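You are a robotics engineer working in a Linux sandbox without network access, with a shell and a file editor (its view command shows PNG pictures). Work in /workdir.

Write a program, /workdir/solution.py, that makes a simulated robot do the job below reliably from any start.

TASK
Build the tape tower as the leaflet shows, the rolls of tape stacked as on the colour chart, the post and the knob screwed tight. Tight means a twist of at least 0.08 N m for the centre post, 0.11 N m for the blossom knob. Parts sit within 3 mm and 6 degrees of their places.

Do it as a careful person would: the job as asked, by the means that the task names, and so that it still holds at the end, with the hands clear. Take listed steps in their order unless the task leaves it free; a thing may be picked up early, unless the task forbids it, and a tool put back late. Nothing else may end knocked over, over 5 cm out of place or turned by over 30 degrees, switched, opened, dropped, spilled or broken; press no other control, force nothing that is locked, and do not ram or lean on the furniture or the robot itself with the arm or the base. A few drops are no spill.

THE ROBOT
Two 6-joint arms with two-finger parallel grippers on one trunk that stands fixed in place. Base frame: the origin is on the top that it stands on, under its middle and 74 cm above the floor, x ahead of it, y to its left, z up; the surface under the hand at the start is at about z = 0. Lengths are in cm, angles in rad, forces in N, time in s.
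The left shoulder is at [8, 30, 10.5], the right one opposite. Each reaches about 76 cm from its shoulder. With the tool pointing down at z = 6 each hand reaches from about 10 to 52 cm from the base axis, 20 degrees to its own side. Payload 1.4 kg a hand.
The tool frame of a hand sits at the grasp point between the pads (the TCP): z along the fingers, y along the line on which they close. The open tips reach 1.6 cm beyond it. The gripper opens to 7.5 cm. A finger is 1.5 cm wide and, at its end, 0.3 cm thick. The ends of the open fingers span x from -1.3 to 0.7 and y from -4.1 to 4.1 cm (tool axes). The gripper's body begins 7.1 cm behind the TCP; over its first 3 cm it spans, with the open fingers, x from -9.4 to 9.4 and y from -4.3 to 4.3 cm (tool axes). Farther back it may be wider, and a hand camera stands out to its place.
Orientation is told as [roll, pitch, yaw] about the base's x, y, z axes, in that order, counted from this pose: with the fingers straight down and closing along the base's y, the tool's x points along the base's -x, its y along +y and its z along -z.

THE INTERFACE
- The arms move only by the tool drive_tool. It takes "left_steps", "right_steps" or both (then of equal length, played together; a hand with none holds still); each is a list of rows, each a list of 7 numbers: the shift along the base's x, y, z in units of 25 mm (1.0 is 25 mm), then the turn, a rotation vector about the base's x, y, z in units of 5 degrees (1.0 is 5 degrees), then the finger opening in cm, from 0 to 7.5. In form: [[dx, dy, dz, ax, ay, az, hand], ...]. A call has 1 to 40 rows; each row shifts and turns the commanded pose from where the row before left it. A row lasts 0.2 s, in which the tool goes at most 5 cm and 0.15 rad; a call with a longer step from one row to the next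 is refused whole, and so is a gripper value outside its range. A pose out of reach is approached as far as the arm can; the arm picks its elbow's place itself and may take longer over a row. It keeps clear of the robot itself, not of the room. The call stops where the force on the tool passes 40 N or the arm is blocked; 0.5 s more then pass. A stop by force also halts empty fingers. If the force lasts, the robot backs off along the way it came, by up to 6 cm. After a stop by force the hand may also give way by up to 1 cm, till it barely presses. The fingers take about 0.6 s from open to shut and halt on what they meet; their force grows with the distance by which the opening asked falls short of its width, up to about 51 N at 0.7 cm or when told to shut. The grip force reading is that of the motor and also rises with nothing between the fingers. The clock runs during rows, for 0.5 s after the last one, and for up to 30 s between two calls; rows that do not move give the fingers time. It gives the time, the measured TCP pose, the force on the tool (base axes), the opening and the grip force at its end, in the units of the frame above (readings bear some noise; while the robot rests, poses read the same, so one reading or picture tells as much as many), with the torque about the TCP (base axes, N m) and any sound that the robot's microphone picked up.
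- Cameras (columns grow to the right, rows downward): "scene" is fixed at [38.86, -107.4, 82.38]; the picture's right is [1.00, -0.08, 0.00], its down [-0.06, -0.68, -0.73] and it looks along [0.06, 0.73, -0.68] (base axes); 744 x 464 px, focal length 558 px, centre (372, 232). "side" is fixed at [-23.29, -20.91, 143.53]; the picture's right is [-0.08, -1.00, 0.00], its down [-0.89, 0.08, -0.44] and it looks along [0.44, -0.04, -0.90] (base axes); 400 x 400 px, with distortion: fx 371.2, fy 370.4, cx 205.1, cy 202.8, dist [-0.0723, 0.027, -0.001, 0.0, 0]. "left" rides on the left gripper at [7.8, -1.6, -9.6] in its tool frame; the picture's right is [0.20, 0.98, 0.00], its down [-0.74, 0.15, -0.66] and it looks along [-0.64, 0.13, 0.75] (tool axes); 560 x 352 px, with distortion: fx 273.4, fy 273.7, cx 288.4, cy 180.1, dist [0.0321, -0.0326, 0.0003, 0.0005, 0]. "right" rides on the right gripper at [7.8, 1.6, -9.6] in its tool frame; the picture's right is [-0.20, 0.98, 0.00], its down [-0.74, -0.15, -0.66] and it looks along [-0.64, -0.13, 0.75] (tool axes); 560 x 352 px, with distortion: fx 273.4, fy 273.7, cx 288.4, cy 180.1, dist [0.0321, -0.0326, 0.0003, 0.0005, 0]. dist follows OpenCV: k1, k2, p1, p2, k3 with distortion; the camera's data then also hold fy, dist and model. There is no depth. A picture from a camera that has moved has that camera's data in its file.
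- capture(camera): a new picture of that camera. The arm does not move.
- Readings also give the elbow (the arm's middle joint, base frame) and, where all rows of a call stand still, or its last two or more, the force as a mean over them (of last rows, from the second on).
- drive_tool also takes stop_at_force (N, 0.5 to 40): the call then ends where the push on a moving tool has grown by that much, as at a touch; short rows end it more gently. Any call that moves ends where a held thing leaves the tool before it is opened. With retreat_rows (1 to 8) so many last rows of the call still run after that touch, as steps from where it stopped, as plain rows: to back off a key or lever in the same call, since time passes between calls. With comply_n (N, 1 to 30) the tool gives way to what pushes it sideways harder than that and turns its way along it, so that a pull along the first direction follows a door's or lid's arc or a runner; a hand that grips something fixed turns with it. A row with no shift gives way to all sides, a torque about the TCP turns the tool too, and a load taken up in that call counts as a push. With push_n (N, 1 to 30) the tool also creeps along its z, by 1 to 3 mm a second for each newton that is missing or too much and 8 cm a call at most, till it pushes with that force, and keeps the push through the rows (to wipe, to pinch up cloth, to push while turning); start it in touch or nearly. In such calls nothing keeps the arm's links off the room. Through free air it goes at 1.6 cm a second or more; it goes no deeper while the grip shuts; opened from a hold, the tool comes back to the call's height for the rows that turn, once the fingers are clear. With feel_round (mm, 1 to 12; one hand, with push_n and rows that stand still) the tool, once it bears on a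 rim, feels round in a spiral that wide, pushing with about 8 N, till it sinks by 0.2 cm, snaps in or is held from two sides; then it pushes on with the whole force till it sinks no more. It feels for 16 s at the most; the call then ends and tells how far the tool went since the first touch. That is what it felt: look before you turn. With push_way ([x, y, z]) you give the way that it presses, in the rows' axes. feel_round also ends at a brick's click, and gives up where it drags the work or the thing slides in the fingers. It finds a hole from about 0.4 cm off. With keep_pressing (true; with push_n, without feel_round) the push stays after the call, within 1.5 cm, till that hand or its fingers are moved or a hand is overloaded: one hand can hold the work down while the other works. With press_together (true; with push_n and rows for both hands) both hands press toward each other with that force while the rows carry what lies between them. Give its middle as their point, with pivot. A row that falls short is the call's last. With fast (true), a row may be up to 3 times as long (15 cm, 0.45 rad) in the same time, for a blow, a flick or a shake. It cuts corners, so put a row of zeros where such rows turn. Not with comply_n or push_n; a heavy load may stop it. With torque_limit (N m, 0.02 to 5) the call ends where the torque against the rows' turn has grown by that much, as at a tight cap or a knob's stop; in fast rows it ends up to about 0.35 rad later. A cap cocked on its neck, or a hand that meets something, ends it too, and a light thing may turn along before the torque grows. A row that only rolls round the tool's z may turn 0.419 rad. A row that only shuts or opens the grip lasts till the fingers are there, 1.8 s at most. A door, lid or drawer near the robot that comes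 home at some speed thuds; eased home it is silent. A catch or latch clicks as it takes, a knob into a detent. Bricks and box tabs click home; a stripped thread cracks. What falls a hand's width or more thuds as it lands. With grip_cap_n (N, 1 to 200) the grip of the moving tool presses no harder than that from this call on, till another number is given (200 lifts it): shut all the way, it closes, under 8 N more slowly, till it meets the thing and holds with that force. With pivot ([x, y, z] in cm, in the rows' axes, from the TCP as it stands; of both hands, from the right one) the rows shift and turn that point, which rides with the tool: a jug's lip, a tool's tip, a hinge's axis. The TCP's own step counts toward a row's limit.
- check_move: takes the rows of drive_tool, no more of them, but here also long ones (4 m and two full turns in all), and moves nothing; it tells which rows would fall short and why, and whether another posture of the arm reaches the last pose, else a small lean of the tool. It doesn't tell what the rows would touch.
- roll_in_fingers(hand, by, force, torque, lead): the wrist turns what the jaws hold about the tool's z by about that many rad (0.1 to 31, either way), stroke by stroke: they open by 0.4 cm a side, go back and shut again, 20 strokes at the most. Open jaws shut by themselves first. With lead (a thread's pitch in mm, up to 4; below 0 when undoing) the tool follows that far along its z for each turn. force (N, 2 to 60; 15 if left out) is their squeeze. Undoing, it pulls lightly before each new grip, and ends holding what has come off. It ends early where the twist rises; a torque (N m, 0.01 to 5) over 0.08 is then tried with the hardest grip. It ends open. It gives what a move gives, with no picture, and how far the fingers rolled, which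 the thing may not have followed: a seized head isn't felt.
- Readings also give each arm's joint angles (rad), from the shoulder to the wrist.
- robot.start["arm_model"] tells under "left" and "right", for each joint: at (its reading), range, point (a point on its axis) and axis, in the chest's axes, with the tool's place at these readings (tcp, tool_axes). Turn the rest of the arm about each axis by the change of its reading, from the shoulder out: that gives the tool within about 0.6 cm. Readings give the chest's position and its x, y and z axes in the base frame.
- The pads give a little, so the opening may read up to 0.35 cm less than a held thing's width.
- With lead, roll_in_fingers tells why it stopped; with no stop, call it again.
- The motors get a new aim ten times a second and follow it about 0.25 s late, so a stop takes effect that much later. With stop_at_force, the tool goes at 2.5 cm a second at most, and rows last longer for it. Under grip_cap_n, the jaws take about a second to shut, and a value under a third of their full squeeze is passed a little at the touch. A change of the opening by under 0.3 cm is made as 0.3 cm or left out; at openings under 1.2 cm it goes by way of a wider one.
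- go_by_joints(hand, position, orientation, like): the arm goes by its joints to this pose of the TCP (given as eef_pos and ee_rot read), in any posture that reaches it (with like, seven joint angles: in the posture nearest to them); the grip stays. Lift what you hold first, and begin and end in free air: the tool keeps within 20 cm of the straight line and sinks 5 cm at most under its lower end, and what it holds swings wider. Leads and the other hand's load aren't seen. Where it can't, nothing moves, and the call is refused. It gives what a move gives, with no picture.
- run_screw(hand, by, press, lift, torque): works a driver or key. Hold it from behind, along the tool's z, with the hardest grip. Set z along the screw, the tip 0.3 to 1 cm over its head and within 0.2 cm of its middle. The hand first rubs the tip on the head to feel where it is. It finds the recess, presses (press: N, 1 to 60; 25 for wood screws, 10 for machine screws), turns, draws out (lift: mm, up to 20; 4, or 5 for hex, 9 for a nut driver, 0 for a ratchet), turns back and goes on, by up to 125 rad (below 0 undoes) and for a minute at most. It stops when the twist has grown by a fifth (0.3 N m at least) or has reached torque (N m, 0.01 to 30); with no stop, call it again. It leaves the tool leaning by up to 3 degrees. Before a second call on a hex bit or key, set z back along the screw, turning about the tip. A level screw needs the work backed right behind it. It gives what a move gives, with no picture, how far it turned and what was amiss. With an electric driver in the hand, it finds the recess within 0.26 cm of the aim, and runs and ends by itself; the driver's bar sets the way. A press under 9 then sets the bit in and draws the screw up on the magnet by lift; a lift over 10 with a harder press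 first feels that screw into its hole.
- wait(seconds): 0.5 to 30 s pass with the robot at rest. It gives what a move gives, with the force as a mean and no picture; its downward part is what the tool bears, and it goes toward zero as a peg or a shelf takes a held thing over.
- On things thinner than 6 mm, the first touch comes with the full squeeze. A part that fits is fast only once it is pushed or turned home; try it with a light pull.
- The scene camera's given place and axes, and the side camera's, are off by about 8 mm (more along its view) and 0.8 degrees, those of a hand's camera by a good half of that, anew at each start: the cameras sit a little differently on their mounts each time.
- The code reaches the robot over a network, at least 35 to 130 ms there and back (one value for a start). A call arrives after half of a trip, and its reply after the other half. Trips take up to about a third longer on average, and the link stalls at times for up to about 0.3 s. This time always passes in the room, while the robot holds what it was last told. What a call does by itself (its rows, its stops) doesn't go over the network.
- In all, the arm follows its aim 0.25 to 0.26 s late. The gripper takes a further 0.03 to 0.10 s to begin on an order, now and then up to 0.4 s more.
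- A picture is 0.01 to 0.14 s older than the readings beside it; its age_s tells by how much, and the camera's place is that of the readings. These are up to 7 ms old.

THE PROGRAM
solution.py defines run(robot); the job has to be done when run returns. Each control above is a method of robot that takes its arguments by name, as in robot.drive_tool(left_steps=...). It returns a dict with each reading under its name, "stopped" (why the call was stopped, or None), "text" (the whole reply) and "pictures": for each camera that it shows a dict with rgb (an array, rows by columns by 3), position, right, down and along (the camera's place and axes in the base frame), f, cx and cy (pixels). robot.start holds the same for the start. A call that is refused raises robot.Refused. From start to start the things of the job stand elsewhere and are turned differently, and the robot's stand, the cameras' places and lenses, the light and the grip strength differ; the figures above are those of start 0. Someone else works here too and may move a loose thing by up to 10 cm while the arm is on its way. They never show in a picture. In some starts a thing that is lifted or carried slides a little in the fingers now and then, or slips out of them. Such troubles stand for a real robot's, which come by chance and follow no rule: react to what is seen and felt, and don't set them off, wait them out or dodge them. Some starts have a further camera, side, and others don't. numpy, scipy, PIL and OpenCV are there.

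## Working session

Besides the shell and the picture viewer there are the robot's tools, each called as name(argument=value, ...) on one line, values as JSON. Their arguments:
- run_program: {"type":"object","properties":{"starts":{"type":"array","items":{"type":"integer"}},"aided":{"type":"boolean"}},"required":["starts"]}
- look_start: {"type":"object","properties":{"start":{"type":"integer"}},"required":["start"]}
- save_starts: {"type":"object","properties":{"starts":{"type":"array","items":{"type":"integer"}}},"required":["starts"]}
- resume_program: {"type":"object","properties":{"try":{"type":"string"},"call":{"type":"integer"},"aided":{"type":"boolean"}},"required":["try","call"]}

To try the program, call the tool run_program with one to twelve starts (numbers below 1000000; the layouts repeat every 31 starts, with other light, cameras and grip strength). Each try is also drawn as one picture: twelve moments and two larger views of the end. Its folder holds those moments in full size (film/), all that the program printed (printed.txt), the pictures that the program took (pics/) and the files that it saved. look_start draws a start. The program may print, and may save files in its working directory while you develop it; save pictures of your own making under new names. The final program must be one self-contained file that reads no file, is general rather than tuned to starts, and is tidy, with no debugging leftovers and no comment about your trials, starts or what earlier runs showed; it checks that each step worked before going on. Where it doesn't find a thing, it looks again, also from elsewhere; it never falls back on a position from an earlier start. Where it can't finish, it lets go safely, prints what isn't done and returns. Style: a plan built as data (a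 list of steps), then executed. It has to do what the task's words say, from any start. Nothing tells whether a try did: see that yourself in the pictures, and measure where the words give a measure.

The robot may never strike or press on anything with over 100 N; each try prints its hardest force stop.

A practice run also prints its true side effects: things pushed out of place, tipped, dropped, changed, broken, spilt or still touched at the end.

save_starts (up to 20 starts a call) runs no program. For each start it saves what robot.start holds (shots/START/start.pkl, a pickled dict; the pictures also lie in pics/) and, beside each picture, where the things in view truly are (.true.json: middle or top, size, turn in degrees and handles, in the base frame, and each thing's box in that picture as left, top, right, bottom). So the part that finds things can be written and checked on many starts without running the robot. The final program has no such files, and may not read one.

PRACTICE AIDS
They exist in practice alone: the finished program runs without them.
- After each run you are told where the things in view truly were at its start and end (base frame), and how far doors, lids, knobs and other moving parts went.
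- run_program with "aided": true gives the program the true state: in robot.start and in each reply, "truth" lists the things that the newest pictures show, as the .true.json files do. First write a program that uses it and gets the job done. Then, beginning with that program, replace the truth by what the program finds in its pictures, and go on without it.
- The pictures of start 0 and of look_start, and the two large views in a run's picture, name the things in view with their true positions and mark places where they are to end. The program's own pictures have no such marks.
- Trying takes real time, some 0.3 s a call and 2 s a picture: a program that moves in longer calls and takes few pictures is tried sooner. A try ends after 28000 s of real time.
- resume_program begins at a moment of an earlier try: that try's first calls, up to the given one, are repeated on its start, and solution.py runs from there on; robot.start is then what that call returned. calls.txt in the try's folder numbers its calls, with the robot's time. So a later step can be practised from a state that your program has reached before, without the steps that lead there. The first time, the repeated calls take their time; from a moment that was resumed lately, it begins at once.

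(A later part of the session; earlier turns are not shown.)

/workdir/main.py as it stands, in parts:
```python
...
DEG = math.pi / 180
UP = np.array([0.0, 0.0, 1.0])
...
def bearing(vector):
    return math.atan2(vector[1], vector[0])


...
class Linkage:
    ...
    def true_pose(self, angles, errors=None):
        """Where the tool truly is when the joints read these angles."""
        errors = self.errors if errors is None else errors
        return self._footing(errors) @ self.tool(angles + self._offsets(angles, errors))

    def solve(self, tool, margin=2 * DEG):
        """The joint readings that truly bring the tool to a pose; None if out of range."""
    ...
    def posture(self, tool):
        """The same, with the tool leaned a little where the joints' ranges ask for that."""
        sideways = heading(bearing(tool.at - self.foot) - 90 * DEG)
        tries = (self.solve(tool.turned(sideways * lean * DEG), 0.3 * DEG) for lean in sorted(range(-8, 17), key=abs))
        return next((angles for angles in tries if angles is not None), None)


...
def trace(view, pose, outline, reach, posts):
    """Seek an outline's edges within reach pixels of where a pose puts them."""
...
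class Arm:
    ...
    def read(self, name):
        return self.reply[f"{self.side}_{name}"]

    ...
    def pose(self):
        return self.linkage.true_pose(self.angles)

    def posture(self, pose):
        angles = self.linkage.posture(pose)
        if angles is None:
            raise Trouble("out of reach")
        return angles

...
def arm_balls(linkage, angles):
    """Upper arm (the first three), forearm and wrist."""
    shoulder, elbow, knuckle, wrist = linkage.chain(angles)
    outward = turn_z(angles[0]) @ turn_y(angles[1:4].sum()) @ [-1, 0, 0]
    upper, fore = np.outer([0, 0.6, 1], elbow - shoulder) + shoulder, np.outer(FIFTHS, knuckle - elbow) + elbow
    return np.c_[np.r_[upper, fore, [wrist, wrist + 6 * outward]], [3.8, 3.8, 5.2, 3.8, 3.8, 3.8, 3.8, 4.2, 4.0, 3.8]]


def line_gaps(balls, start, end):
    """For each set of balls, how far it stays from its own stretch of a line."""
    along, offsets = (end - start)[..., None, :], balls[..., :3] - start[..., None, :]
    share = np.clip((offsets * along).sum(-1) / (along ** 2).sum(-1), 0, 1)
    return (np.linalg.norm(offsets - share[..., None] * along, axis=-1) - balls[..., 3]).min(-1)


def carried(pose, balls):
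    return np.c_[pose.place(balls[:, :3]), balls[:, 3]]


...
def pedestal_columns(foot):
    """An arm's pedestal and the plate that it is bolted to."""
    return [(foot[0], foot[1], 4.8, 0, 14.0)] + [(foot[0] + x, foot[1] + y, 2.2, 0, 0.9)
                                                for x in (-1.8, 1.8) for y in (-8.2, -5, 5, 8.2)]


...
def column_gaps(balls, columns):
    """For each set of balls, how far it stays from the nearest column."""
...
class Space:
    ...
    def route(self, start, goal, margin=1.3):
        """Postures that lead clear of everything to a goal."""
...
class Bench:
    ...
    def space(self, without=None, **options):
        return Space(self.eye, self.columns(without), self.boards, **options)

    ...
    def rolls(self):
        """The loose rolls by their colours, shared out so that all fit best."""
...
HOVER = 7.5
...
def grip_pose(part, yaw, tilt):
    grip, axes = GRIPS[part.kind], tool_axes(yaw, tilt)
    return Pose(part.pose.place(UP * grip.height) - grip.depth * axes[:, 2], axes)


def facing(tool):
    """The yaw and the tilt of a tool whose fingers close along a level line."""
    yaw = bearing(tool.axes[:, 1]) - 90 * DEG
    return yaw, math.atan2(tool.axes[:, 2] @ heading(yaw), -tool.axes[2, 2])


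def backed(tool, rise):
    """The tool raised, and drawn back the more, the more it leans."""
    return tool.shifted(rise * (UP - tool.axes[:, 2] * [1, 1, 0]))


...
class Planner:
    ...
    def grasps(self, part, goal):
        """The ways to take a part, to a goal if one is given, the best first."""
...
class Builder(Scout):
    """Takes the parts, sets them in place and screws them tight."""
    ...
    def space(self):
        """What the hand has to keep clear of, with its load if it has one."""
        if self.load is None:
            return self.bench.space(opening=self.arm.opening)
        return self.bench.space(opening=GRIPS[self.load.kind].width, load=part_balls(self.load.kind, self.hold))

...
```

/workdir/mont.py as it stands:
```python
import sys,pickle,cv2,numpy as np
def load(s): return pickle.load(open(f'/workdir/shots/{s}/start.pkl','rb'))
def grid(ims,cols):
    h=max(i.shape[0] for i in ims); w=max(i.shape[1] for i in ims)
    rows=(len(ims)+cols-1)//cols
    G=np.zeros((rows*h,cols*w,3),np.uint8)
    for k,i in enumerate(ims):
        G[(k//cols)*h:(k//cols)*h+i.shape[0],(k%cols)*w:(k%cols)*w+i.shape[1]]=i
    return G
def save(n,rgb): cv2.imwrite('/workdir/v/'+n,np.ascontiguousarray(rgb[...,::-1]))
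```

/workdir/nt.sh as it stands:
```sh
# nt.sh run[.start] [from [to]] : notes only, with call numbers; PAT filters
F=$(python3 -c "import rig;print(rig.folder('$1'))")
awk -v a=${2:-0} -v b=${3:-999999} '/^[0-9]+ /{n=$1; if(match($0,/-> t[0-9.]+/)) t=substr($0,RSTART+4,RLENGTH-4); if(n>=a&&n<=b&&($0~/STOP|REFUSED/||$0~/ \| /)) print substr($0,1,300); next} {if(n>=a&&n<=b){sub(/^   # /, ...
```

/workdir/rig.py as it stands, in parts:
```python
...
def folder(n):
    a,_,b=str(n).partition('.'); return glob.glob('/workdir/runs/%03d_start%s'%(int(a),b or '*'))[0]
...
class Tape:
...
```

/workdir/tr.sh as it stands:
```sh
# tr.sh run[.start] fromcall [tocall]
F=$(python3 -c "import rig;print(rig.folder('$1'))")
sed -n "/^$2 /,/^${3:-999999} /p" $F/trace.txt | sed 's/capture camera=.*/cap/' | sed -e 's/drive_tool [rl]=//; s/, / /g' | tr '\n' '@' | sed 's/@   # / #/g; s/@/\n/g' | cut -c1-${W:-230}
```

```bash
cd /workdir && a=$(PAT='DONE put the top' sh nt.sh 36.58 | cut -d' ' -f1); NOT=xx sh nt.sh 36.58 $((a-3)) $((a+75)) | head -50
```

```text
778 REST plate .10 [. .]
781 tower [.06 .11 .08] .2 z .02 .95 37
781 CONFIRM plate [0 . .] .0 .85 33
781 DONE put the top plate on
782 fetch knob [54.64 30.53 .] r 49 [-14.37 15.] 5.85 True
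784 hover True [-.01 .03 .09]
787 near [.18 -.07 -.17] .41 53 [-.07 -.03 .03] .66 43
790 hold [-.07 .07 .78]
793 tower [-.09 -.09 .01] -.0 z .03 .80 33
793 inhand [.35 .05 .01] [0 . -1.3] .43 22 [.03 -.01 .23] [. . -4.3] .41 21
795 tower [-.04 -.03 .01] -.0 z .04 .76 31
795 inhand [-.01 .01 0] [. . -.6] .47 24 [.03 .01 -.02] [. . -.4] .55 28
796 low [-.01 .1 1.07] .00
797 low [.03 .06 .82] .00
798 low [.06 .03 .71] .19
799 low [.05 .02 .69] .47
800 low [.06 .11 .7] .78
801 low [.06 .08 .7] 1.07
802 REST knob .72 [. .]
804 low [-.03 -.09 .7] .28
805 low [-.02 -.07 .69] .56
806 low [-.02 -.07 .68] .86
807 low [-.01 -.09 .67] 1.15
808 REST + .69
812 tower [.07 .15 .04] -.1 z .08 .80 39
812 CONFIRM knob [. 0 .21] .0 .06 4
814 overlook [41.97 21.97 .03] 14.9 .84 89
814 CONFIRM knob [. . .] .0 .00 0
814 TROUBLE set the blossom knob on the post the part is not at its place
817 overlook [41.97 22.13 .03] 15.7 .71 84
841 TROUBLE set the blossom knob on the post the part is nowhere to be seen
844 overlook [41.9 22.13 .08] 15.5 .80 94
```

```bash
cd /workdir && python3 pics.py 36.44 3 550 556 558 582 585 586 && cp v/a.png v/b.png && python3 pics.py 36.58 3 787 793 795 812 814 817; cat pics.py; NOT=xx sh nt.sh 36.44 558 582 | cut -c1-60 | awk 'NR%2==1'; sh tr.sh 36.44 551 555 | cut -c1-190;  sh tr.sh 36.44 578 581 | cut -c1-190
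```

```text
import sys,rig
from mont import *
# usage: pics.py run cols n1 n2 ... (negative: from the end among captures; a:b range of call numbers)
T=rig.read(rig.folder(sys.argv[1])+'/tape.pkl'); caps=[i for i,e in enumerate(T) if e[0]=='capture']
sel=[]
for a in sys.argv[3:]:
    if ':' in a: lo,hi=map(int,a.split(':')); sel+=[i for i in caps if lo<=i<=hi]
    else: sel.append(caps[int(a)] if int(a)<0 else int(a))
ims=[]
for i in sel:
    im=list(T[i][2]['pictures'].values())[0]['rgb'].copy()
    if im.shape[1]!=560: im=cv2.resize(im,(560,352),interpolation=cv2.INTER_AREA)
    cv2.putText(im,str(i),(4,16),0,0.6,(255,0,0),2); ims.append(im)
save('a.png',grid(ims,int(sys.argv[2])))
558 tower [.13 .03 0] -.0 z -.32 .47 44
559 low [-.1 .17 4.78] .00
561 low [-.08 .01 4.15] .00
563 low [.13 .13 3.88] .00
565 low [.14 .04 3.87] .59
567 low [.32 -.04 3.69] .00
569 low [.3 .05 3.66] .57
571 low [.41 .11 3.39] .00
573 low [.35 .12 2.44] .00
575 low [.66 .19 2.28] .00
577 low [.96 .18 2.09] .00
579 low [.36 .11 -.55] .00
582 TROUBLE stack the green roll at the back right the tower
551 n3 d[1.1 -0.24 -2.17] r[-0.0 -0.0 0.0] w6.6 -> t617.3 [63.01 -44.48 2.1] F[-5.4 1.2 0.2] T[0.02 0.04 0.05] w6.61/0.0
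552 n1 d[0.38 -0.19 -0.25] r[0.2 -0.4 -0.1] w6.6 -> t618.0 [63.5 -44.63 1.83] F[-4.3 1.8 -0.5] T[-0.02 -0.03 0.01] w6.61/0.0
553 n3 d[0.0 0.0 0.0] r[0.0 0.0 0.0] w0.0 grip_cap_n=14 -> t621.0 [63.55 -44.66 1.85] F[-3.2 -0.7 -0.3] T[-0.02 0.01 -0.02] w3.92/10.4 #hold [ 0.13 -0.05  0.81]
554 n3 d[-2.22 0.72 3.83] r[-0.2 0.3 0.2] w0.0 -> t622.2 [61.51 -44.06 5.46] F[2.6 -0.5 -0.2] T[0.02 -0.07 0.01] w3.92/10.5
555 n11 d[-14.42 21.84 8.17] r[0.7 0.2 25.5] w0.0 -> t625.1 [47.12 -22.2 13.59] F[1.7 0.9 0.2] T[0.03 -0.05 -0.01] w3.92/10.8
578 n2 d[-0.9 -0.15 -0.66] r[-0.8 2.9 -0.2] w0.0 -> t642.1 [48.13 -21.85 8.2] F[1.0 -0.9 13.8] T[0.1 -0.01 0.0] w4.01/15.6 #low [1.11 0.27 1.99] 0.60
579 n1 d[0.0 0.0 -0.7] r[0.0 0.0 0.0] w0.0 -> t643.5 [47.44 -21.98 5.69] F[2.9 0.6 8.0] T[0.01 0.05 0.08] w3.81/15.9 #low [ 0.36  0.11 -0.55] 0.00 #REST green -0.55 [0. 0.]
580 n3 d[0.0 0.0 0.0] r[0.0 0.0 0.0] w5.1 -> t644.9 [47.11 -22.09 5.41] F[2.6 0.0 6.6] T[0.12 0.47 0.01] w5.11/0.0
581 n8 d[3.31 0.93 10.81] r[1.8 -8.5 0.5] w5.1 -> t647.0 [47.18 -21.85 12.96] F[-0.5 -1.1 -3.1] T[0.05 -0.07 0.02] w5.11/0.0
```

View /workdir/v/b.png

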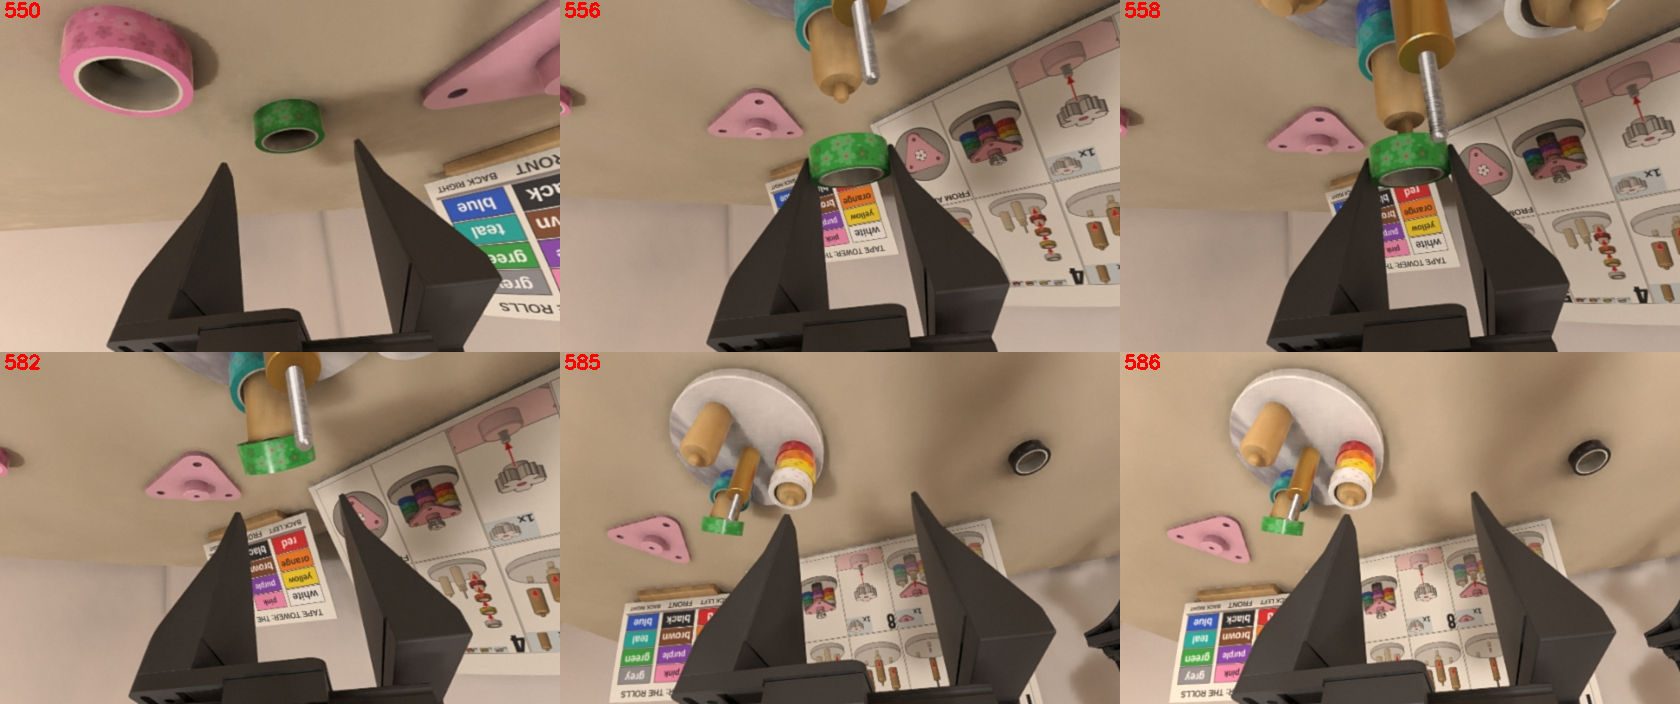

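View /workdir/v/a.png

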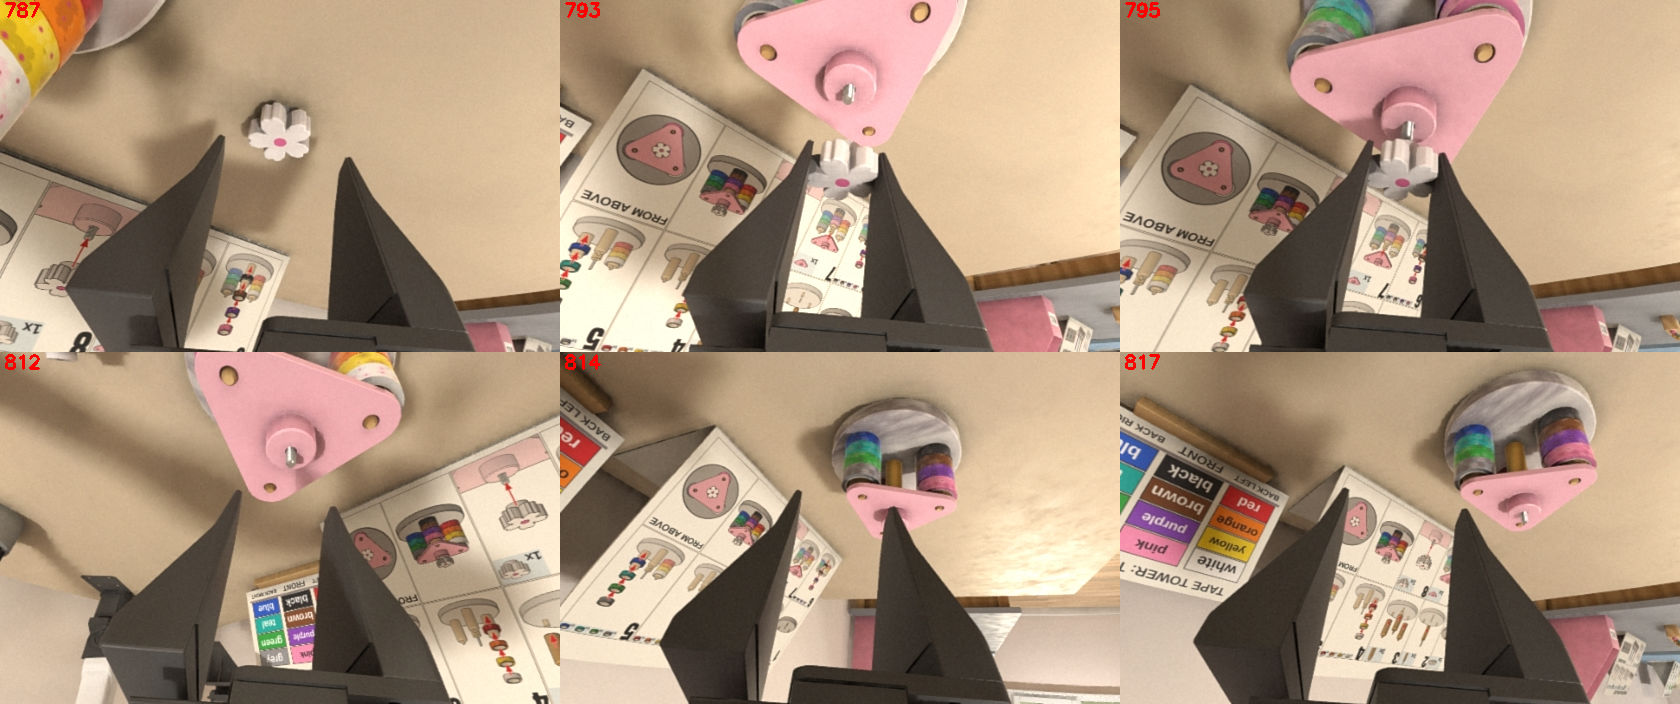

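```bash
cd /workdir && cat > t34.py <<'EOF'
import sys,re,glob,numpy as np
# lowering sequences: height / lag (commanded minus actual descent) / Fz / lateral error
for run in sys.argv[1:]:
    L=open(glob.glob('runs/%03d_start%s'%(int(run.split('.')[0]),run.split('.')[1]))[0]+'/trace.txt').read().split('\n')
    seq=[];z0=None
    for i,l in enumerate(L):
        m=re.match(r'(\d+) drive_tool .=n\d+ d\[(.*?)\].*-> t\S+ \[(.*?)\] F\[(.*?)\]',l)
        if m: n=int(m[1]); d=eval(m[2]); p=eval(m[3]); F=eval(m[4]); dz=None if z0 is None else p[2]-z0; z0=p[2]
        if l.startswith('   # low'):
            v=[float(x) for x in re.search(r'\[(.*?)\]',l)[1].split()]
            seq.append((v[2],dz-d[2],F[2],np.hypot(v[0],v[1])))
        if l.startswith('   # REST') and seq:
            a=np.array(seq); lag=np.cumsum(a[:,1]); seq=[]
            print(run,n,l[10:].split('[')[0],'|',' '.join('%.1f:%.0f'%(h,10*g)+('!%.0f'%(10*e) if e>.3 else '') for h,g,e in zip(a[:,0],lag,a[:,3])),'F%.0f..%.0f'%(a[:,2].min(),a[:,2].max()))
EOF
python3 t34.py 36.44 36.58 | cut -c1-230; PAT=' tower ' sh nt.sh 36.44 | awk '{print $1, $(NF-2), $NF}' | tr '\n' ';' | cut -c1-1100
```

```text
36.44 49 post 1.74  | 1.7:0 1.4:0 1.4:3 1.3:5 1.3:8 1.3:11 F-3..5
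36.44 62 post 0.98  | 1.6:-0 1.5:2 1.3:2 1.0:3 1.0:5 1.0:8 1.0:11 1.0:14 F-0..7
36.44 68 + 0.93 | 0.9:2 0.9:5 0.9:8 0.9:11 F5..9
36.44 74 + 0.94 | 0.9:3 0.9:6 0.9:9 0.9:11 F6..9
36.44 87 post 1.08  | 2.0:2 1.6:1 1.3:1 1.0:1 1.0:4 1.0:7 0.9:9 0.9:12 F-0..6
36.44 95 + 0.14 | 0.3:1 0.1:2!4 0.1:5!4 0.1:8!4 0.1:11!4 0.1:14!4 F-3..7
36.44 259 spindle -0.06  | 1.8:-0 1.5:-1 1.3:1 1.0:1 0.9:3 0.5:2 0.1:1 -0.1:2 -0.1:5 -0.1:8 -0.1:11 -0.1:14 F-1..7
36.44 290 spindle -0.13  | 1.8:-1 1.5:-0 1.2:-0 1.0:1 0.8:2 0.4:1 0.3:3 0.0:3 -0.1:4 -0.1:7 -0.1:10 -0.2:13 -0.2:16 F-1..8
36.44 324 spindle 1.09  | 2.0:0 1.6:-1 1.5:1 1.3:3 1.3:6 1.1:7 1.1:9 1.1:12 1.1:15 1.1:18 F-0..12
36.44 330 + 0.03 | 0.0:3!5 -0.0:5!6 -0.0:8!6 -0.0:11!6 F4..9
36.44 363 red 0.46  | 7.8:-0 7.7:2 7.4:2 7.1:2 7.0:4 6.7:4 6.3:3 5.8:1 5.2:2 4.4:1 3.6:-0 3.2:3 2.5:3 1.9:3 1.1:3 0.5:3 F-1..2
36.44 399 orange 0.29  | 6.3:-1 6.0:-0 5.6:-1 5.4:-1 5.2:-0 4.8:-0 4.5:-1 3.9:0 3.3:1 2.7:3 2.0:2 1.1:1 0.5:1 0.3:3 0.3:5 0.3:8 0.3:11 0.2:14 F-1..9
36.44 429 yellow 0.19  | 4.6:-0 4.5:2 4.3:2 4.0:3 3.7:2 3.2:1 3.1:2 2.7:1 2.1:3 1.5:3 0.8:4 0.2:1 0.2:3 F-1..3
36.44 456 white 0.16  | 3.5:1 3.2:1 2.8:-0 2.2:-3 2.1:-1 1.8:-1 1.5:-1 0.9:-0 0.6:0 0.2:-1 F-2..2
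36.44 489 blue 0.57  | 7.6:0 7.4:2 7.2:2 7.0:3 6.8:4 6.5:4 6.1:3 5.6:1 5.0:2 4.4:3 3.8:4 3.1:4 2.5:5 1.7:4 1.0:4 0.6:3 F-2..2
36.44 522 teal 0.20  | 6.2:-1 5.9:-0 5.7:1 5.4:0 5.3:3 4.7:-1 4.6:2 4.4:3 3.6:2 3.1:3 2.4:3 1.6:2 0.8:2 0.6:3 0.3:3 0.2:5 F-1..3
36.44 579 green -0.55  | 4.8:-2 4.5:-2 4.2:-2 4.0:-1 3.9:1 3.9:4 3.9:6 3.8:9 3.7:11!3 3.7:14!3 3.7:16!3 3.6:18!3 3.4:19!4 2.7:15 2.4:20!4 2.4:26!4 2.3:32!7 2.2:38!7 2.1:44!10 2.0:49!11 -0.6:31!4 F-3..14
36.58 54 post 0.54  | 1.9:-1 1.5:-2 1.2:-1 0.9:-2 0.8:1 0.6:1 0.5:4 0.5:7 0.5:10 0.5:13 F-1..8
36.58 217 spindle -0.06  | 2.2:1 2.0:2 1.5:-0 1.3:1 1.2:3 1.0:4 0.5:2 0.2:2 -0.1:2 -0.1:5 -0.1:8 -0.1:11 -0.2:13 F-0..7
36.58 247 spindle -0.09  | 1.6:-2 1.6:0 1.1:-1 0.9:-1 0.7:1 0.4:0 0.1:0 -0.1:1 -0.1:5 -0.1:8 -0.1:10 -0.1:13 F-2..7
36.58 272 spindle 1.06  | 1.8:-2 1.5:-2 1.3:-1 1.3:2 1.3:4 1.3:7 1.3:10!6 F-2..7
36.58 284 + -0.17 | 1.1:3!5 1.0:5!4 0.7:5!4 0.6:6!3 0.2:6 -0.1:6 -0.2:8 -0.2:11 -0.2:14 -0.2:16 F-1..11
36.58 343 red 0.56  | 0.7:-1 0.5:-0 0.2:0 0.0:1 -0.0:4!3 -0.0:7 -0.1:9 -0.0:13!5 8.0:13 7.9:15 7.4:12 7.3:14 7.0:15 6.6:14 6.5:15 6.1:15 5.7:13 5.0:13 4.3:13 3.8:16 3.2:16 2.4:15 1.6:15 0.9:14 0.7:15 0.6:17 F-1..6
36.58 377 orange 0.16  | 6.4:1 6.1:1 5.8:1 5.5:1 5.6:5 5.3:5 4.9:4 4.6:3 4.4:5 3.4:1 2.8:2 2.2:4 1.6:4 1.0:6 0.7:5 0.5:7 0.2:6 F-2..3
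36.58 412 yellow 0.32  | 5.0:1 4.9:3 4.8:5 4.4:4 4.0:4 3.7:3 3.2:1 2.9:1 2.4:3 1.8:4 1.1:4 0.7:3 0.3:2 0.3:5 0.3:8 0.3:11 0.2:13 F-1..6
36.58 444 white 0.24  | 3.4:-1 3.3:1 2.9:-0 2.6:-0 2.2:-1 1.9:-1 1.6:-1 1.3:-1 0.8:1 0.4:-0 0.3:2 0.2:4 0.2:7 0.2:10 F-2..6
36.58 477 blue 0.46  | 7.9:-1 7.6:-0 7.3:-0 6.9:-2 6.8:0 6.4:-1 6.1:0 5.9:1 5.3:2 4.7:3 4.0:3 3.3:3 2.6:3 1.9:2 1.2:3 0.5:2 F0..2
36.58 511 teal 0.15  | 6.3:1 6.3:4 5.8:2 5.8:4 5.4:4 5.1:4 4.8:4 4.6:5 4.4:6 3.7:6 2.8:3 2.1:4 1.4:3 0.8:5 0.5:5 0.2:5 0.1:7 F-1..2
36.58 542 green 0.10  | 4.9:-1 4.7:-0 4.4:0 4.2:2 3.8:1 3.5:1 3.1:-1 3.0:2 2.7:2 2.0:1 1.4:3 0.8:3 0.4:2 0.1:2 F-0..2
36.58 571 grey 0.16  | 3.4:-0 3.3:2 3.1:2 2.7:2 2.2:-0 2.0:1 1.7:1 1.4:1 0.8:2 0.4:1 0.2:1 F-3..3
36.58 627 black 0.48  | 0.6:1 0.3:0 0.0:1 0.0:4 0.0:7 -0.0:9!4 0.0:12!5 7.7:10 7.6:12 7.4:13 7.2:13 6.8:13 6.6:14 6.2:13 5.8:12 5.3:14 4.5:13 3.9:14 3.3:15 2.6:15 1.8:14 1.1:14 0.5:15 F-2..4
36.58 660 brown 0.12  | 6.3:-1 6.0:-1 5.8:0 5.5:0 5.3:2 5.0:2 4.8:3 4.4:1 3.6:0 3.0:1 2.3:2 1.6:1 1.0:2 0.4:-0 0.3:2 0.1:2 F-1..2
36.58 712 purple 0.03  | 4.8:-2 4.5:-2 4.2:-1 4.0:-1 3.6:-1 3.4:-0 3.3:1 2.8:-1 2.3:1 1.4:-1 0.7:-0 0.5:-0 0.3:1 0.0:2 F-2..2
36.58 741 pink 0.13  | 3.4:-0 3.1:0 2.9:1 2.5:-0 2.2:-0 1.9:0 1.5:-1 1.0:1 0.9:3 0.4:1 0.2:3 0.1:4 F-2..2
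36.58 778 plate 0.10  | 3.2:1 2.9:1 2.8:3 2.4:2 2.1:1 1.3:1 1.0:1 0.6:-0 0.4:0 0.2:1 0.1:3 0.1:6 0.0:9 0.0:12 F-3..6
36.58 802 knob 0.72  | 1.1:0 0.8:1 0.7:3 0.7:5 0.7:8 0.7:11 F0..5
36.58 808 + 0.69 | 0.7:3 0.7:6 0.7:8 0.7:11 F2..8
40 .03 94;42 -.00 88;50 -.04 85;53 -.01 81;75 -.05 81;78 -.03 79;99 -.03 111;102 -.02 102;121 -.03 100;140 -.01 108;160 -.03 109;179 -.03 97;198 -.04 109;217 -.04 117;232 .02 130;244 -.00 104;246 -.01 97;262 -.01 128;274 -.02 53;276 -.03 49;293 -.09 52;311 -.05 104;313 -.04 87;333 -.06 129;345 -.07 126;347 -.07 128;366 -.08 154;378 -.07 137;380 -.05 131;402 -.09 115;414 -.08 113;416 -.05 99;432 -.03 103;444 -.02 104;446 -.02 85;459 -.06 133;471 -.06 45;473 -.05 62;492 -.19 50;504 -.19 64;506 -.19 48;525 -.33 52;556 -.32 27;558 -.32 44;582 tower show;586 -.04 114;
```

```bash
cd /workdir && export OMP_NUM_THREADS=1 OPENBLAS_NUM_THREADS=1; a=$(PAT='DONE stack the orange' sh nt.sh 36.48 | cut -d' ' -f1); sh tr.sh 36.48 $a $((a+12)) | cut -c1-260; echo; a=$(PAT='DONE stack the orange' sh nt.sh 36.49 | cut -d' ' -f1); sh tr.sh 36.49 $a $((a+8)) | cut -c1-260; echo; PAT='TROUBLE|fetch (black|brown|purple)|aside|DONE stack the (black|brown)' sh nt.sh 36.36
```

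```text
355 cap #tower [-0.02  0.    0.09] -0.1 z 0.01 0.58 105 #CONFIRM orange [-0.01 -0.    0.04] 0.0 0.67 30 #DONE stack the orange roll at the back left
356 check_move l=n6 d[-19.12 -19.8 -11.82] r[-1.1 0.8 -63.2] w6.6 #fetch roll [11.62 15.88  0.36] r 15 [-53.31   5.  ] 6.6 False
357 n15 d[-19.45 -19.22 -4.31] r[-1.0 0.8 -63.2] w6.6 -> t453.9 [11.77 15.29 10.31] F[1.6 -1.6 1.6] T[0.05 0.06 -0.02] w6.62/0.0
358 cap #hover True [-0.06  0.01 -0.04]
359 check_move l=n4 d[0.27 -0.57 -7.55] r[-0.0 -0.0 0.0] w6.6
360 n3 d[0.16 -0.38 -5.04] r[-0.0 -0.0 -0.0] w6.6 -> t455.8 [11.85 14.85 5.32] F[0.1 0.2 1.4] T[0.04 0.04 0.02] w6.62/0.0
361 cap #near [-0.09 -0.03 -0.09] 0.79 151 [ 0.03 -0.04 -0.05] 0.85 99
362 n2 d[0.03 -0.24 -2.25] r[-0.0 0.0 -0.0] w6.6 -> t457.0 [11.91 14.57 3.08] F[0.9 -0.4 1.0] T[0.04 -0.01 -0.02] w6.62/0.1
363 n1 d[0.1 -0.1 -0.37] r[0.0 -0.0 0.1] w6.6 -> t457.8 [12.02 14.46 2.8] F[-0.1 -0.7 0.1] T[0.0 0.0 -0.02] w6.62/0.1
364 n3 d[0.0 0.0 0.0] r[0.0 0.0 0.0] w0.0 grip_cap_n=14 -> t460.8 [11.96 14.48 2.62] F[0.8 -0.6 -0.8] T[0.01 -0.02 0.0] w3.92/10.9 #hold [-0.06  0.03  0.82]
365 n3 d[-0.31 0.39 3.89] r[0.1 0.2 0.2] w0.0 -> t462.0 [11.6 15.02 6.45] F[1.8 0.1 -0.7] T[-0.01 0.02 -0.05] w3.92/10.6 #aside [27.  0.  0.]
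366 n9 d[15.98 -15.96 -1.1] r[0.0 -0.9 -1.9] w0.0 -> t464.5 [27.57 -1.16 5.51] F[-2.2 2.4 -0.6] T[-0.02 -0.08 0.03] w3.92/10.2
367 cap

371 cap #tower [ 0.07 -0.09 -0.13] 0.6 z -0.23 0.57 56 #CONFIRM orange [-0.02  0.02  0.1 ] 0.0 0.67 28 #DONE stack the orange roll at the back left #TROUBLE stack the yellow roll at the back left the part can't be reached
372 n3 d[0.0 0.0 0.0] r[0.0 0.0 0.0] w6.3 -> t477.5 [46.36 23.13 14.91] F[0.2 0.5 -0.1] T[0.0 0.0 -0.02] w6.3/0.1
373 n9 d[-17.2 -12.1 5.34] r[-0.9 0.5 -28.3] w6.3 -> t480.6 [29.1 10.91 20.3] F[3.3 -1.8 3.1] T[0.01 0.01 -0.05] w6.3/0.1
374 cap #overlook [40.54 21.85 -0.23] 15.0 0.68 160 #TROUBLE stack the yellow roll at the back left the part can't be reached
375 n3 d[0.0 0.0 0.0] r[0.0 0.0 0.0] w7.5 -> t482.4 [29.04 10.99 20.22] F[0.3 -0.4 1.0] T[-0.01 0.0 0.02] w7.5/0.2
376 n9 d[4.84 4.16 -0.03] r[-0.7 1.2 49.9] w7.5 -> t485.4 [34.0 15.12 20.32] F[-2.0 0.7 -1.1] T[-0.01 0.02 0.0] w7.5/0.1
377 cap #overlook [40.63 21.97 -0.19] 15.1 0.73 173 #TROUBLE stack the yellow roll at the back left the part can't be reached
378 n3 d[0.0 0.0 0.0] r[0.0 0.0 0.0] w7.5 -> t487.1 [33.99 15.11 20.32] F[-0.3 0.4 -1.1] T[0.0 -0.02 -0.03] w7.5/0.1
379 n2 d[0.11 0.09 0.04] r[0.0 -0.0 0.2] w7.5 -> t488.7 [34.08 15.16 20.31] F[-3.0 0.3 -2.3] T[-0.02 0.0 0.01] w7.5/0.0

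554 fetch black [43.3 29.93 -.06] r 37 [44.86 20.] 6.6 True
588 DONE stack the black roll at the front
589 fetch brown [35.41 -10.14 0] r 50 [-53.79 15.] 6.6 True
638 TROUBLE stack the brown roll at the front the arm fell short
682 TROUBLE stack the brown roll at the front the arm fell short
726 TROUBLE stack the brown roll at the front the arm fell short
771 TROUBLE stack the brown roll at the front the arm fell short
796 DONE stack the brown roll at the front
798 fetch purple [13.81 21.12 .13] r 12 [-18.76 5.] 6.6 True
```

```bash
cd /workdir && export OMP_NUM_THREADS=1 OPENBLAS_NUM_THREADS=1; sh tr.sh 36.36 596 603 | cut -c1-230; python3 t34.py 36.36 | grep -E 'brown|\+' | head -5 | cut -c1-220; sh tr.sh 36.36 632 639 | cut -c1-260; cat > rp.py <<'EOF'
"""rp.at(run, call): replay a run offline up to a call; gives the builder (made with the code of that run, recast to the present code)"""
import rig,importlib.util,sys,gc,numpy as np,main
np.set_printoptions(precision=2,suppress=True,linewidth=200)
def at(run,call,recast=True):
    r=rig.Tape(None,run,call); r.quiet=1
    spec=importlib.util.spec_from_file_location('old',rig.folder(run)+'/used.py'); old=importlib.util.module_from_spec(spec); sys.modules['old']=old; spec.loader.exec_module(old)
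    got=[]; i0=old.Builder.__init__
    def init(s,*a): got.append(s); i0(s,*a)
    old.Builder.__init__=init
    try: old.run(r)
    except rig.End as e: assert 'over' in str(e),e
    if recast:
        for o in gc.get_objects():
            c=type(o)
            if getattr(c,'__module__','')=='old' and not isinstance(o,tuple) and hasattr(main,c.__name__): o.__class__=getattr(main,c.__name__)
    return got[-1]
EOF
cat > t35.py <<'EOF'
import rp; from main import *
def parts_of(sp,a):
    L=sp.linkage; hand=carried(L.true_pose(a),sp.hand)[None]; arm=arm_balls(L,a)[None]; foot=L.foot
    return (min(line_gaps(hand[:,:5],arm[:,0,:3],arm[:,2,:3])[0]-3.6,line_gaps(hand[:,5:],arm[:,0,:3],arm[:,2,:3])[0]-5), line_gaps(hand,foot,foot+7*UP)[0]-5.7, min(column_gaps(hand,sp.columns+pedestal_columns(foot)[1:])[0],column_gaps(arm[:,1:],sp.columns)[0]),(hand[0,:,2]-hand[0,:,3]).min())
B=rp.at('36.48',385); b=B.bench; part=b.rolls()['yellow']; print(part.pose.at,b.tower.pose.at,len(part.failures))
sp=b.space(part,opening=5.5); rad=bearing(part.pose.at-B.foot)
for spin in range(-90,61,15):
    row=[]
    for tilt in (-45,-35,-25,-15,-5,5):
        a=B.arm.linkage.solve(grip_pose(part,rad+spin*DEG,tilt*DEG))
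        row.append(' '*19 if a is None else '%4.1f %4.1f %4.1f %4.1f'%parts_of(sp,a))
    print('%4d'%spin,' | '.join(row))
for g in itertools.islice(B.planner.grasps(part,None),5):
    print(np.array(facing(g.tool))/DEG,g.opening); s=b.space(opening=g.opening)
    try: s.route(B.arm.angles,B.arm.posture(backed(g.tool,HOVER)))
    except Trouble as t: print(t)
EOF
python3 t35.py
```

```text
596 n1 d[-0.1 -0.46 -0.3] r[0.4 0.4 -0.2] w6.6 -> t664.6 [35.28 -9.6 2.33] F[-2.5 3.2 -0.4] T[0.02 -0.01 -0.03] w6.6/0.1
597 n1 d[-0.06 -0.16 0.21] r[-0.2 -0.2 0.2] w6.6 -> t665.4 [35.15 -9.73 2.38] F[-5.3 5.1 -1.5] T[-0.05 -0.04 0.0] w6.6/0.2
598 n3 d[0.0 0.0 0.0] r[0.0 0.0 0.0] w0.0 grip_cap_n=14 -> t668.8 [35.09 -9.8 2.56] F[1.5 -2.0 0.7] T[0.03 0.04 0.0] w3.94/11.2 #hold [-0.04  0.14  0.93]
599 n3 d[-0.49 1.36 3.69] r[-0.2 0.0 0.1] w0.0 -> t669.9 [34.4 -8.45 5.82] F[4.1 -6.1 0.8] T[0.03 0.0 0.02] w3.94/11.6
600 n18 d[-10.71 38.84 7.99] r[1.4 0.1 53.7] w0.0 -> t674.2 [23.99 30.25 14.26] F[0.3 -1.7 0.1] T[0.02 0.0 0.04] w3.94/11.4
601 cap #tower [ 0.01  0.02 -0.01] -0.0 z -0.07 0.62 60 #inhand [0.15 0.05 0.01] [-0.4 -0.4 -0. ] 0.66 61
602 n2 d[-0.15 -0.03 -2.11] r[0.4 0.5 -0.0] w0.0 -> t675.3 [23.62 30.24 12.12] F[2.1 0.0 1.1] T[0.03 0.01 0.0] w3.94/10.9
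603 cap
36.36 622 brown 1.28  | 6.3:0 6.2:2 5.7:0 5.6:2 5.1:-0 4.8:0 4.6:1 4.3:1 3.6:1 2.9:1 2.3:2 1.6:2 0.9:2 0.7:3 0.7:6 0.7:9 0.7:12 0.7:15 F-3..2
36.36 629 + 1.17 | 0.8:1 0.7:3 0.7:6 0.7:9 0.7:12 F0..1
36.36 636 + 1.27 | 0.6:1 0.6:4 0.6:6 0.6:9 0.6:12 F-0..1
36.36 664 brown 1.03  | 6.5:0 6.1:-0 5.8:-1 5.5:-1 5.3:1 4.9:-0 4.8:1 4.4:0 3.8:1 3.0:0 2.3:0 1.6:0 0.9:1 0.6:-0 0.3:1 0.3:4 0.3:7 0.3:10 0.3:13 F-2..2
36.36 672 + 0.88 | 0.8:2 0.5:2 0.4:4 0.4:7 0.4:10 0.4:13 F0..2
632 n1 d[-0.04 -0.03 -0.3] r[-0.1 -0.1 -0.4] w0.0 -> t703.9 [23.67 29.87 6.14] F[0.6 0.4 1.1] T[0.01 0.03 0.03] w4.0/14.4 #low [0.03 0.04 0.63] 0.29
633 n1 d[-0.03 -0.03 -0.3] r[-0.1 0.0 -0.3] w0.0 -> t704.6 [23.66 29.86 6.11] F[0.5 -0.3 1.2] T[0.0 0.0 0.01] w4.0/14.9 #low [0.02 0.03 0.6 ] 0.56
634 n1 d[0.0 0.0 -0.3] r[0.0 0.0 0.0] w0.0 -> t705.4 [23.66 29.86 6.12] F[1.0 0.1 -0.2] T[0.02 -0.01 0.02] w4.0/14.5 #low [0.02 0.03 0.61] 0.87
635 n1 d[0.0 0.0 -0.3] r[0.0 0.0 0.0] w0.0 -> t706.2 [23.66 29.86 6.12] F[0.6 0.1 0.1] T[0.0 0.01 0.0] w4.0/14.3 | left hand out of reach approached as far as the arm can: row 1 (row 1: the arm would meet the robot's body; short b
636 n1 d[0.0 0.0 0.87] r[0.0 0.0 0.0] w0.0 -> t706.9 [23.56 29.88 6.79] F[-0.5 -0.1 -1.8] T[0.02 -0.03 -0.06] w4.0/14.5 #REST + 1.27
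637 cap #tower [ 0.05  0.02 -0.01] -0.1 z -0.08 0.50 50 #inhand [-0.02 -0.02  0.  ] [-0.   0.1  0. ] 0.37 35 [-0.11 -0.02  0.07] [ 0.1  0.2 -0. ] 0.41 38
638 n8 d[0.41 0.53 8.63] r[0.7 -0.8 3.5] w0.0 -> t709.2 [23.73 30.24 15.4] F[-2.0 -0.8 -4.2] T[0.02 -0.08 0.01] w4.0/14.6 #TROUBLE stack the brown roll at the front the arm fell short
639 n6 d[-4.68 12.61 0.78] r[-0.6 3.9 -3.3] w0.0 -> t711.6 [18.98 42.94 16.07] F[0.0 -0.8 -0.9] T[0.04 0.06 0.07] w4.0/14.7
Trouble while trying to stack the yellow roll at the back left: the part can't be reached
Trouble while trying to stack the yellow roll at the back left: the part can't be reached
Trouble while trying to stack the yellow roll at the back left: the part can't be reached
[13.65 25.32  0.11] [27.4  29.96  0.02] 0
 -90  0.2 -0.5 -0.2 -0.0 | -0.5 -0.9  0.0  0.3 | -1.3 -1.4  0.4  0.3 | -1.8 -1.8  0.5  0.4 | -2.0 -2.0  0.6  0.5 | -2.2 -2.0  0.7  0.5
 -75  0.1  0.1  0.0 -0.0 |  0.2  0.1  0.1  0.3 | -0.3 -0.2  0.3  0.3 | -1.2 -0.9  0.3  0.4 | -1.9 -1.6  0.4  0.5 | -2.2 -2.1  0.6  0.5
 -60  0.0  0.3  0.0 -0.0 | -0.3  0.3  0.5  0.3 | -0.3  0.3  0.6  0.3 | -0.1  0.3  0.6  0.4 | -1.1 -0.6  0.6  0.5 | -1.8 -1.5  0.6  0.5
 -45  0.1  0.7  0.6 -0.0 | -0.6  0.7  0.5  0.3 | -1.3  0.8  0.5  0.3 | -1.5  0.6  0.5  0.4 | -1.2 -0.3  0.5  0.5 | -1.2 -0.8  0.6  0.5
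 -30  0.3  1.4  0.6 -0.0 | -0.7  1.4  0.6  0.3 | -1.8  1.4  0.6  0.3 | -2.8  0.1  0.7  0.4 | -3.2 -1.3  0.7  0.5 | -2.5 -2.4  0.8  0.5
 -15  0.6  2.1  0.4 -0.0 | -0.5  2.1  0.9  0.3 | -1.9  1.8  1.1  0.3 | -3.4  0.0  1.2  0.4 | -5.0 -1.7  1.3  0.5 | -4.4 -3.3  1.3  0.5
   0  1.0  2.9 -0.9 -0.0 | -0.1  2.9  0.1  0.3 | -1.4  2.1  1.1  0.3 | -2.8  0.3  1.7  0.4 | -4.0 -1.5  1.7  0.5 | -3.9 -3.1  1.7  0.5
  15  1.4  2.1 -2.1 -0.0 |  0.5  2.1 -0.0  0.3 | -0.5  2.2  0.5  0.3 | -1.4  0.9  0.5  0.4 | -2.0 -0.7  0.5  0.5 | -1.8 -1.9  1.0  0.5
  30  1.9  1.4 -3.1 -0.0 |  1.3  1.4 -1.1  0.3 |  0.6  1.4 -1.0  0.3 |  0.1  1.5 -0.8  0.4 | -0.1  0.6 -0.8  0.5 | -0.5 -0.3  0.5  0.5
  45  2.4  0.7 -3.3 -0.0 |  2.0  0.7 -2.7  0.3 |  1.7  0.8 -1.9  0.3 |  1.2  0.8 -1.7  0.4 |  0.1  0.7 -1.2  0.5 | -1.2 -0.3  0.5  0.5
  60  2.8  0.3 -3.5 -0.0 |  2.2  0.3 -3.9  0.3 |  1.0  0.3 -2.8  0.3 | -0.1  0.3 -1.9  0.4 | -1.1 -0.6 -1.2  0.5 | -1.8 -1.5  0.7  0.5
```

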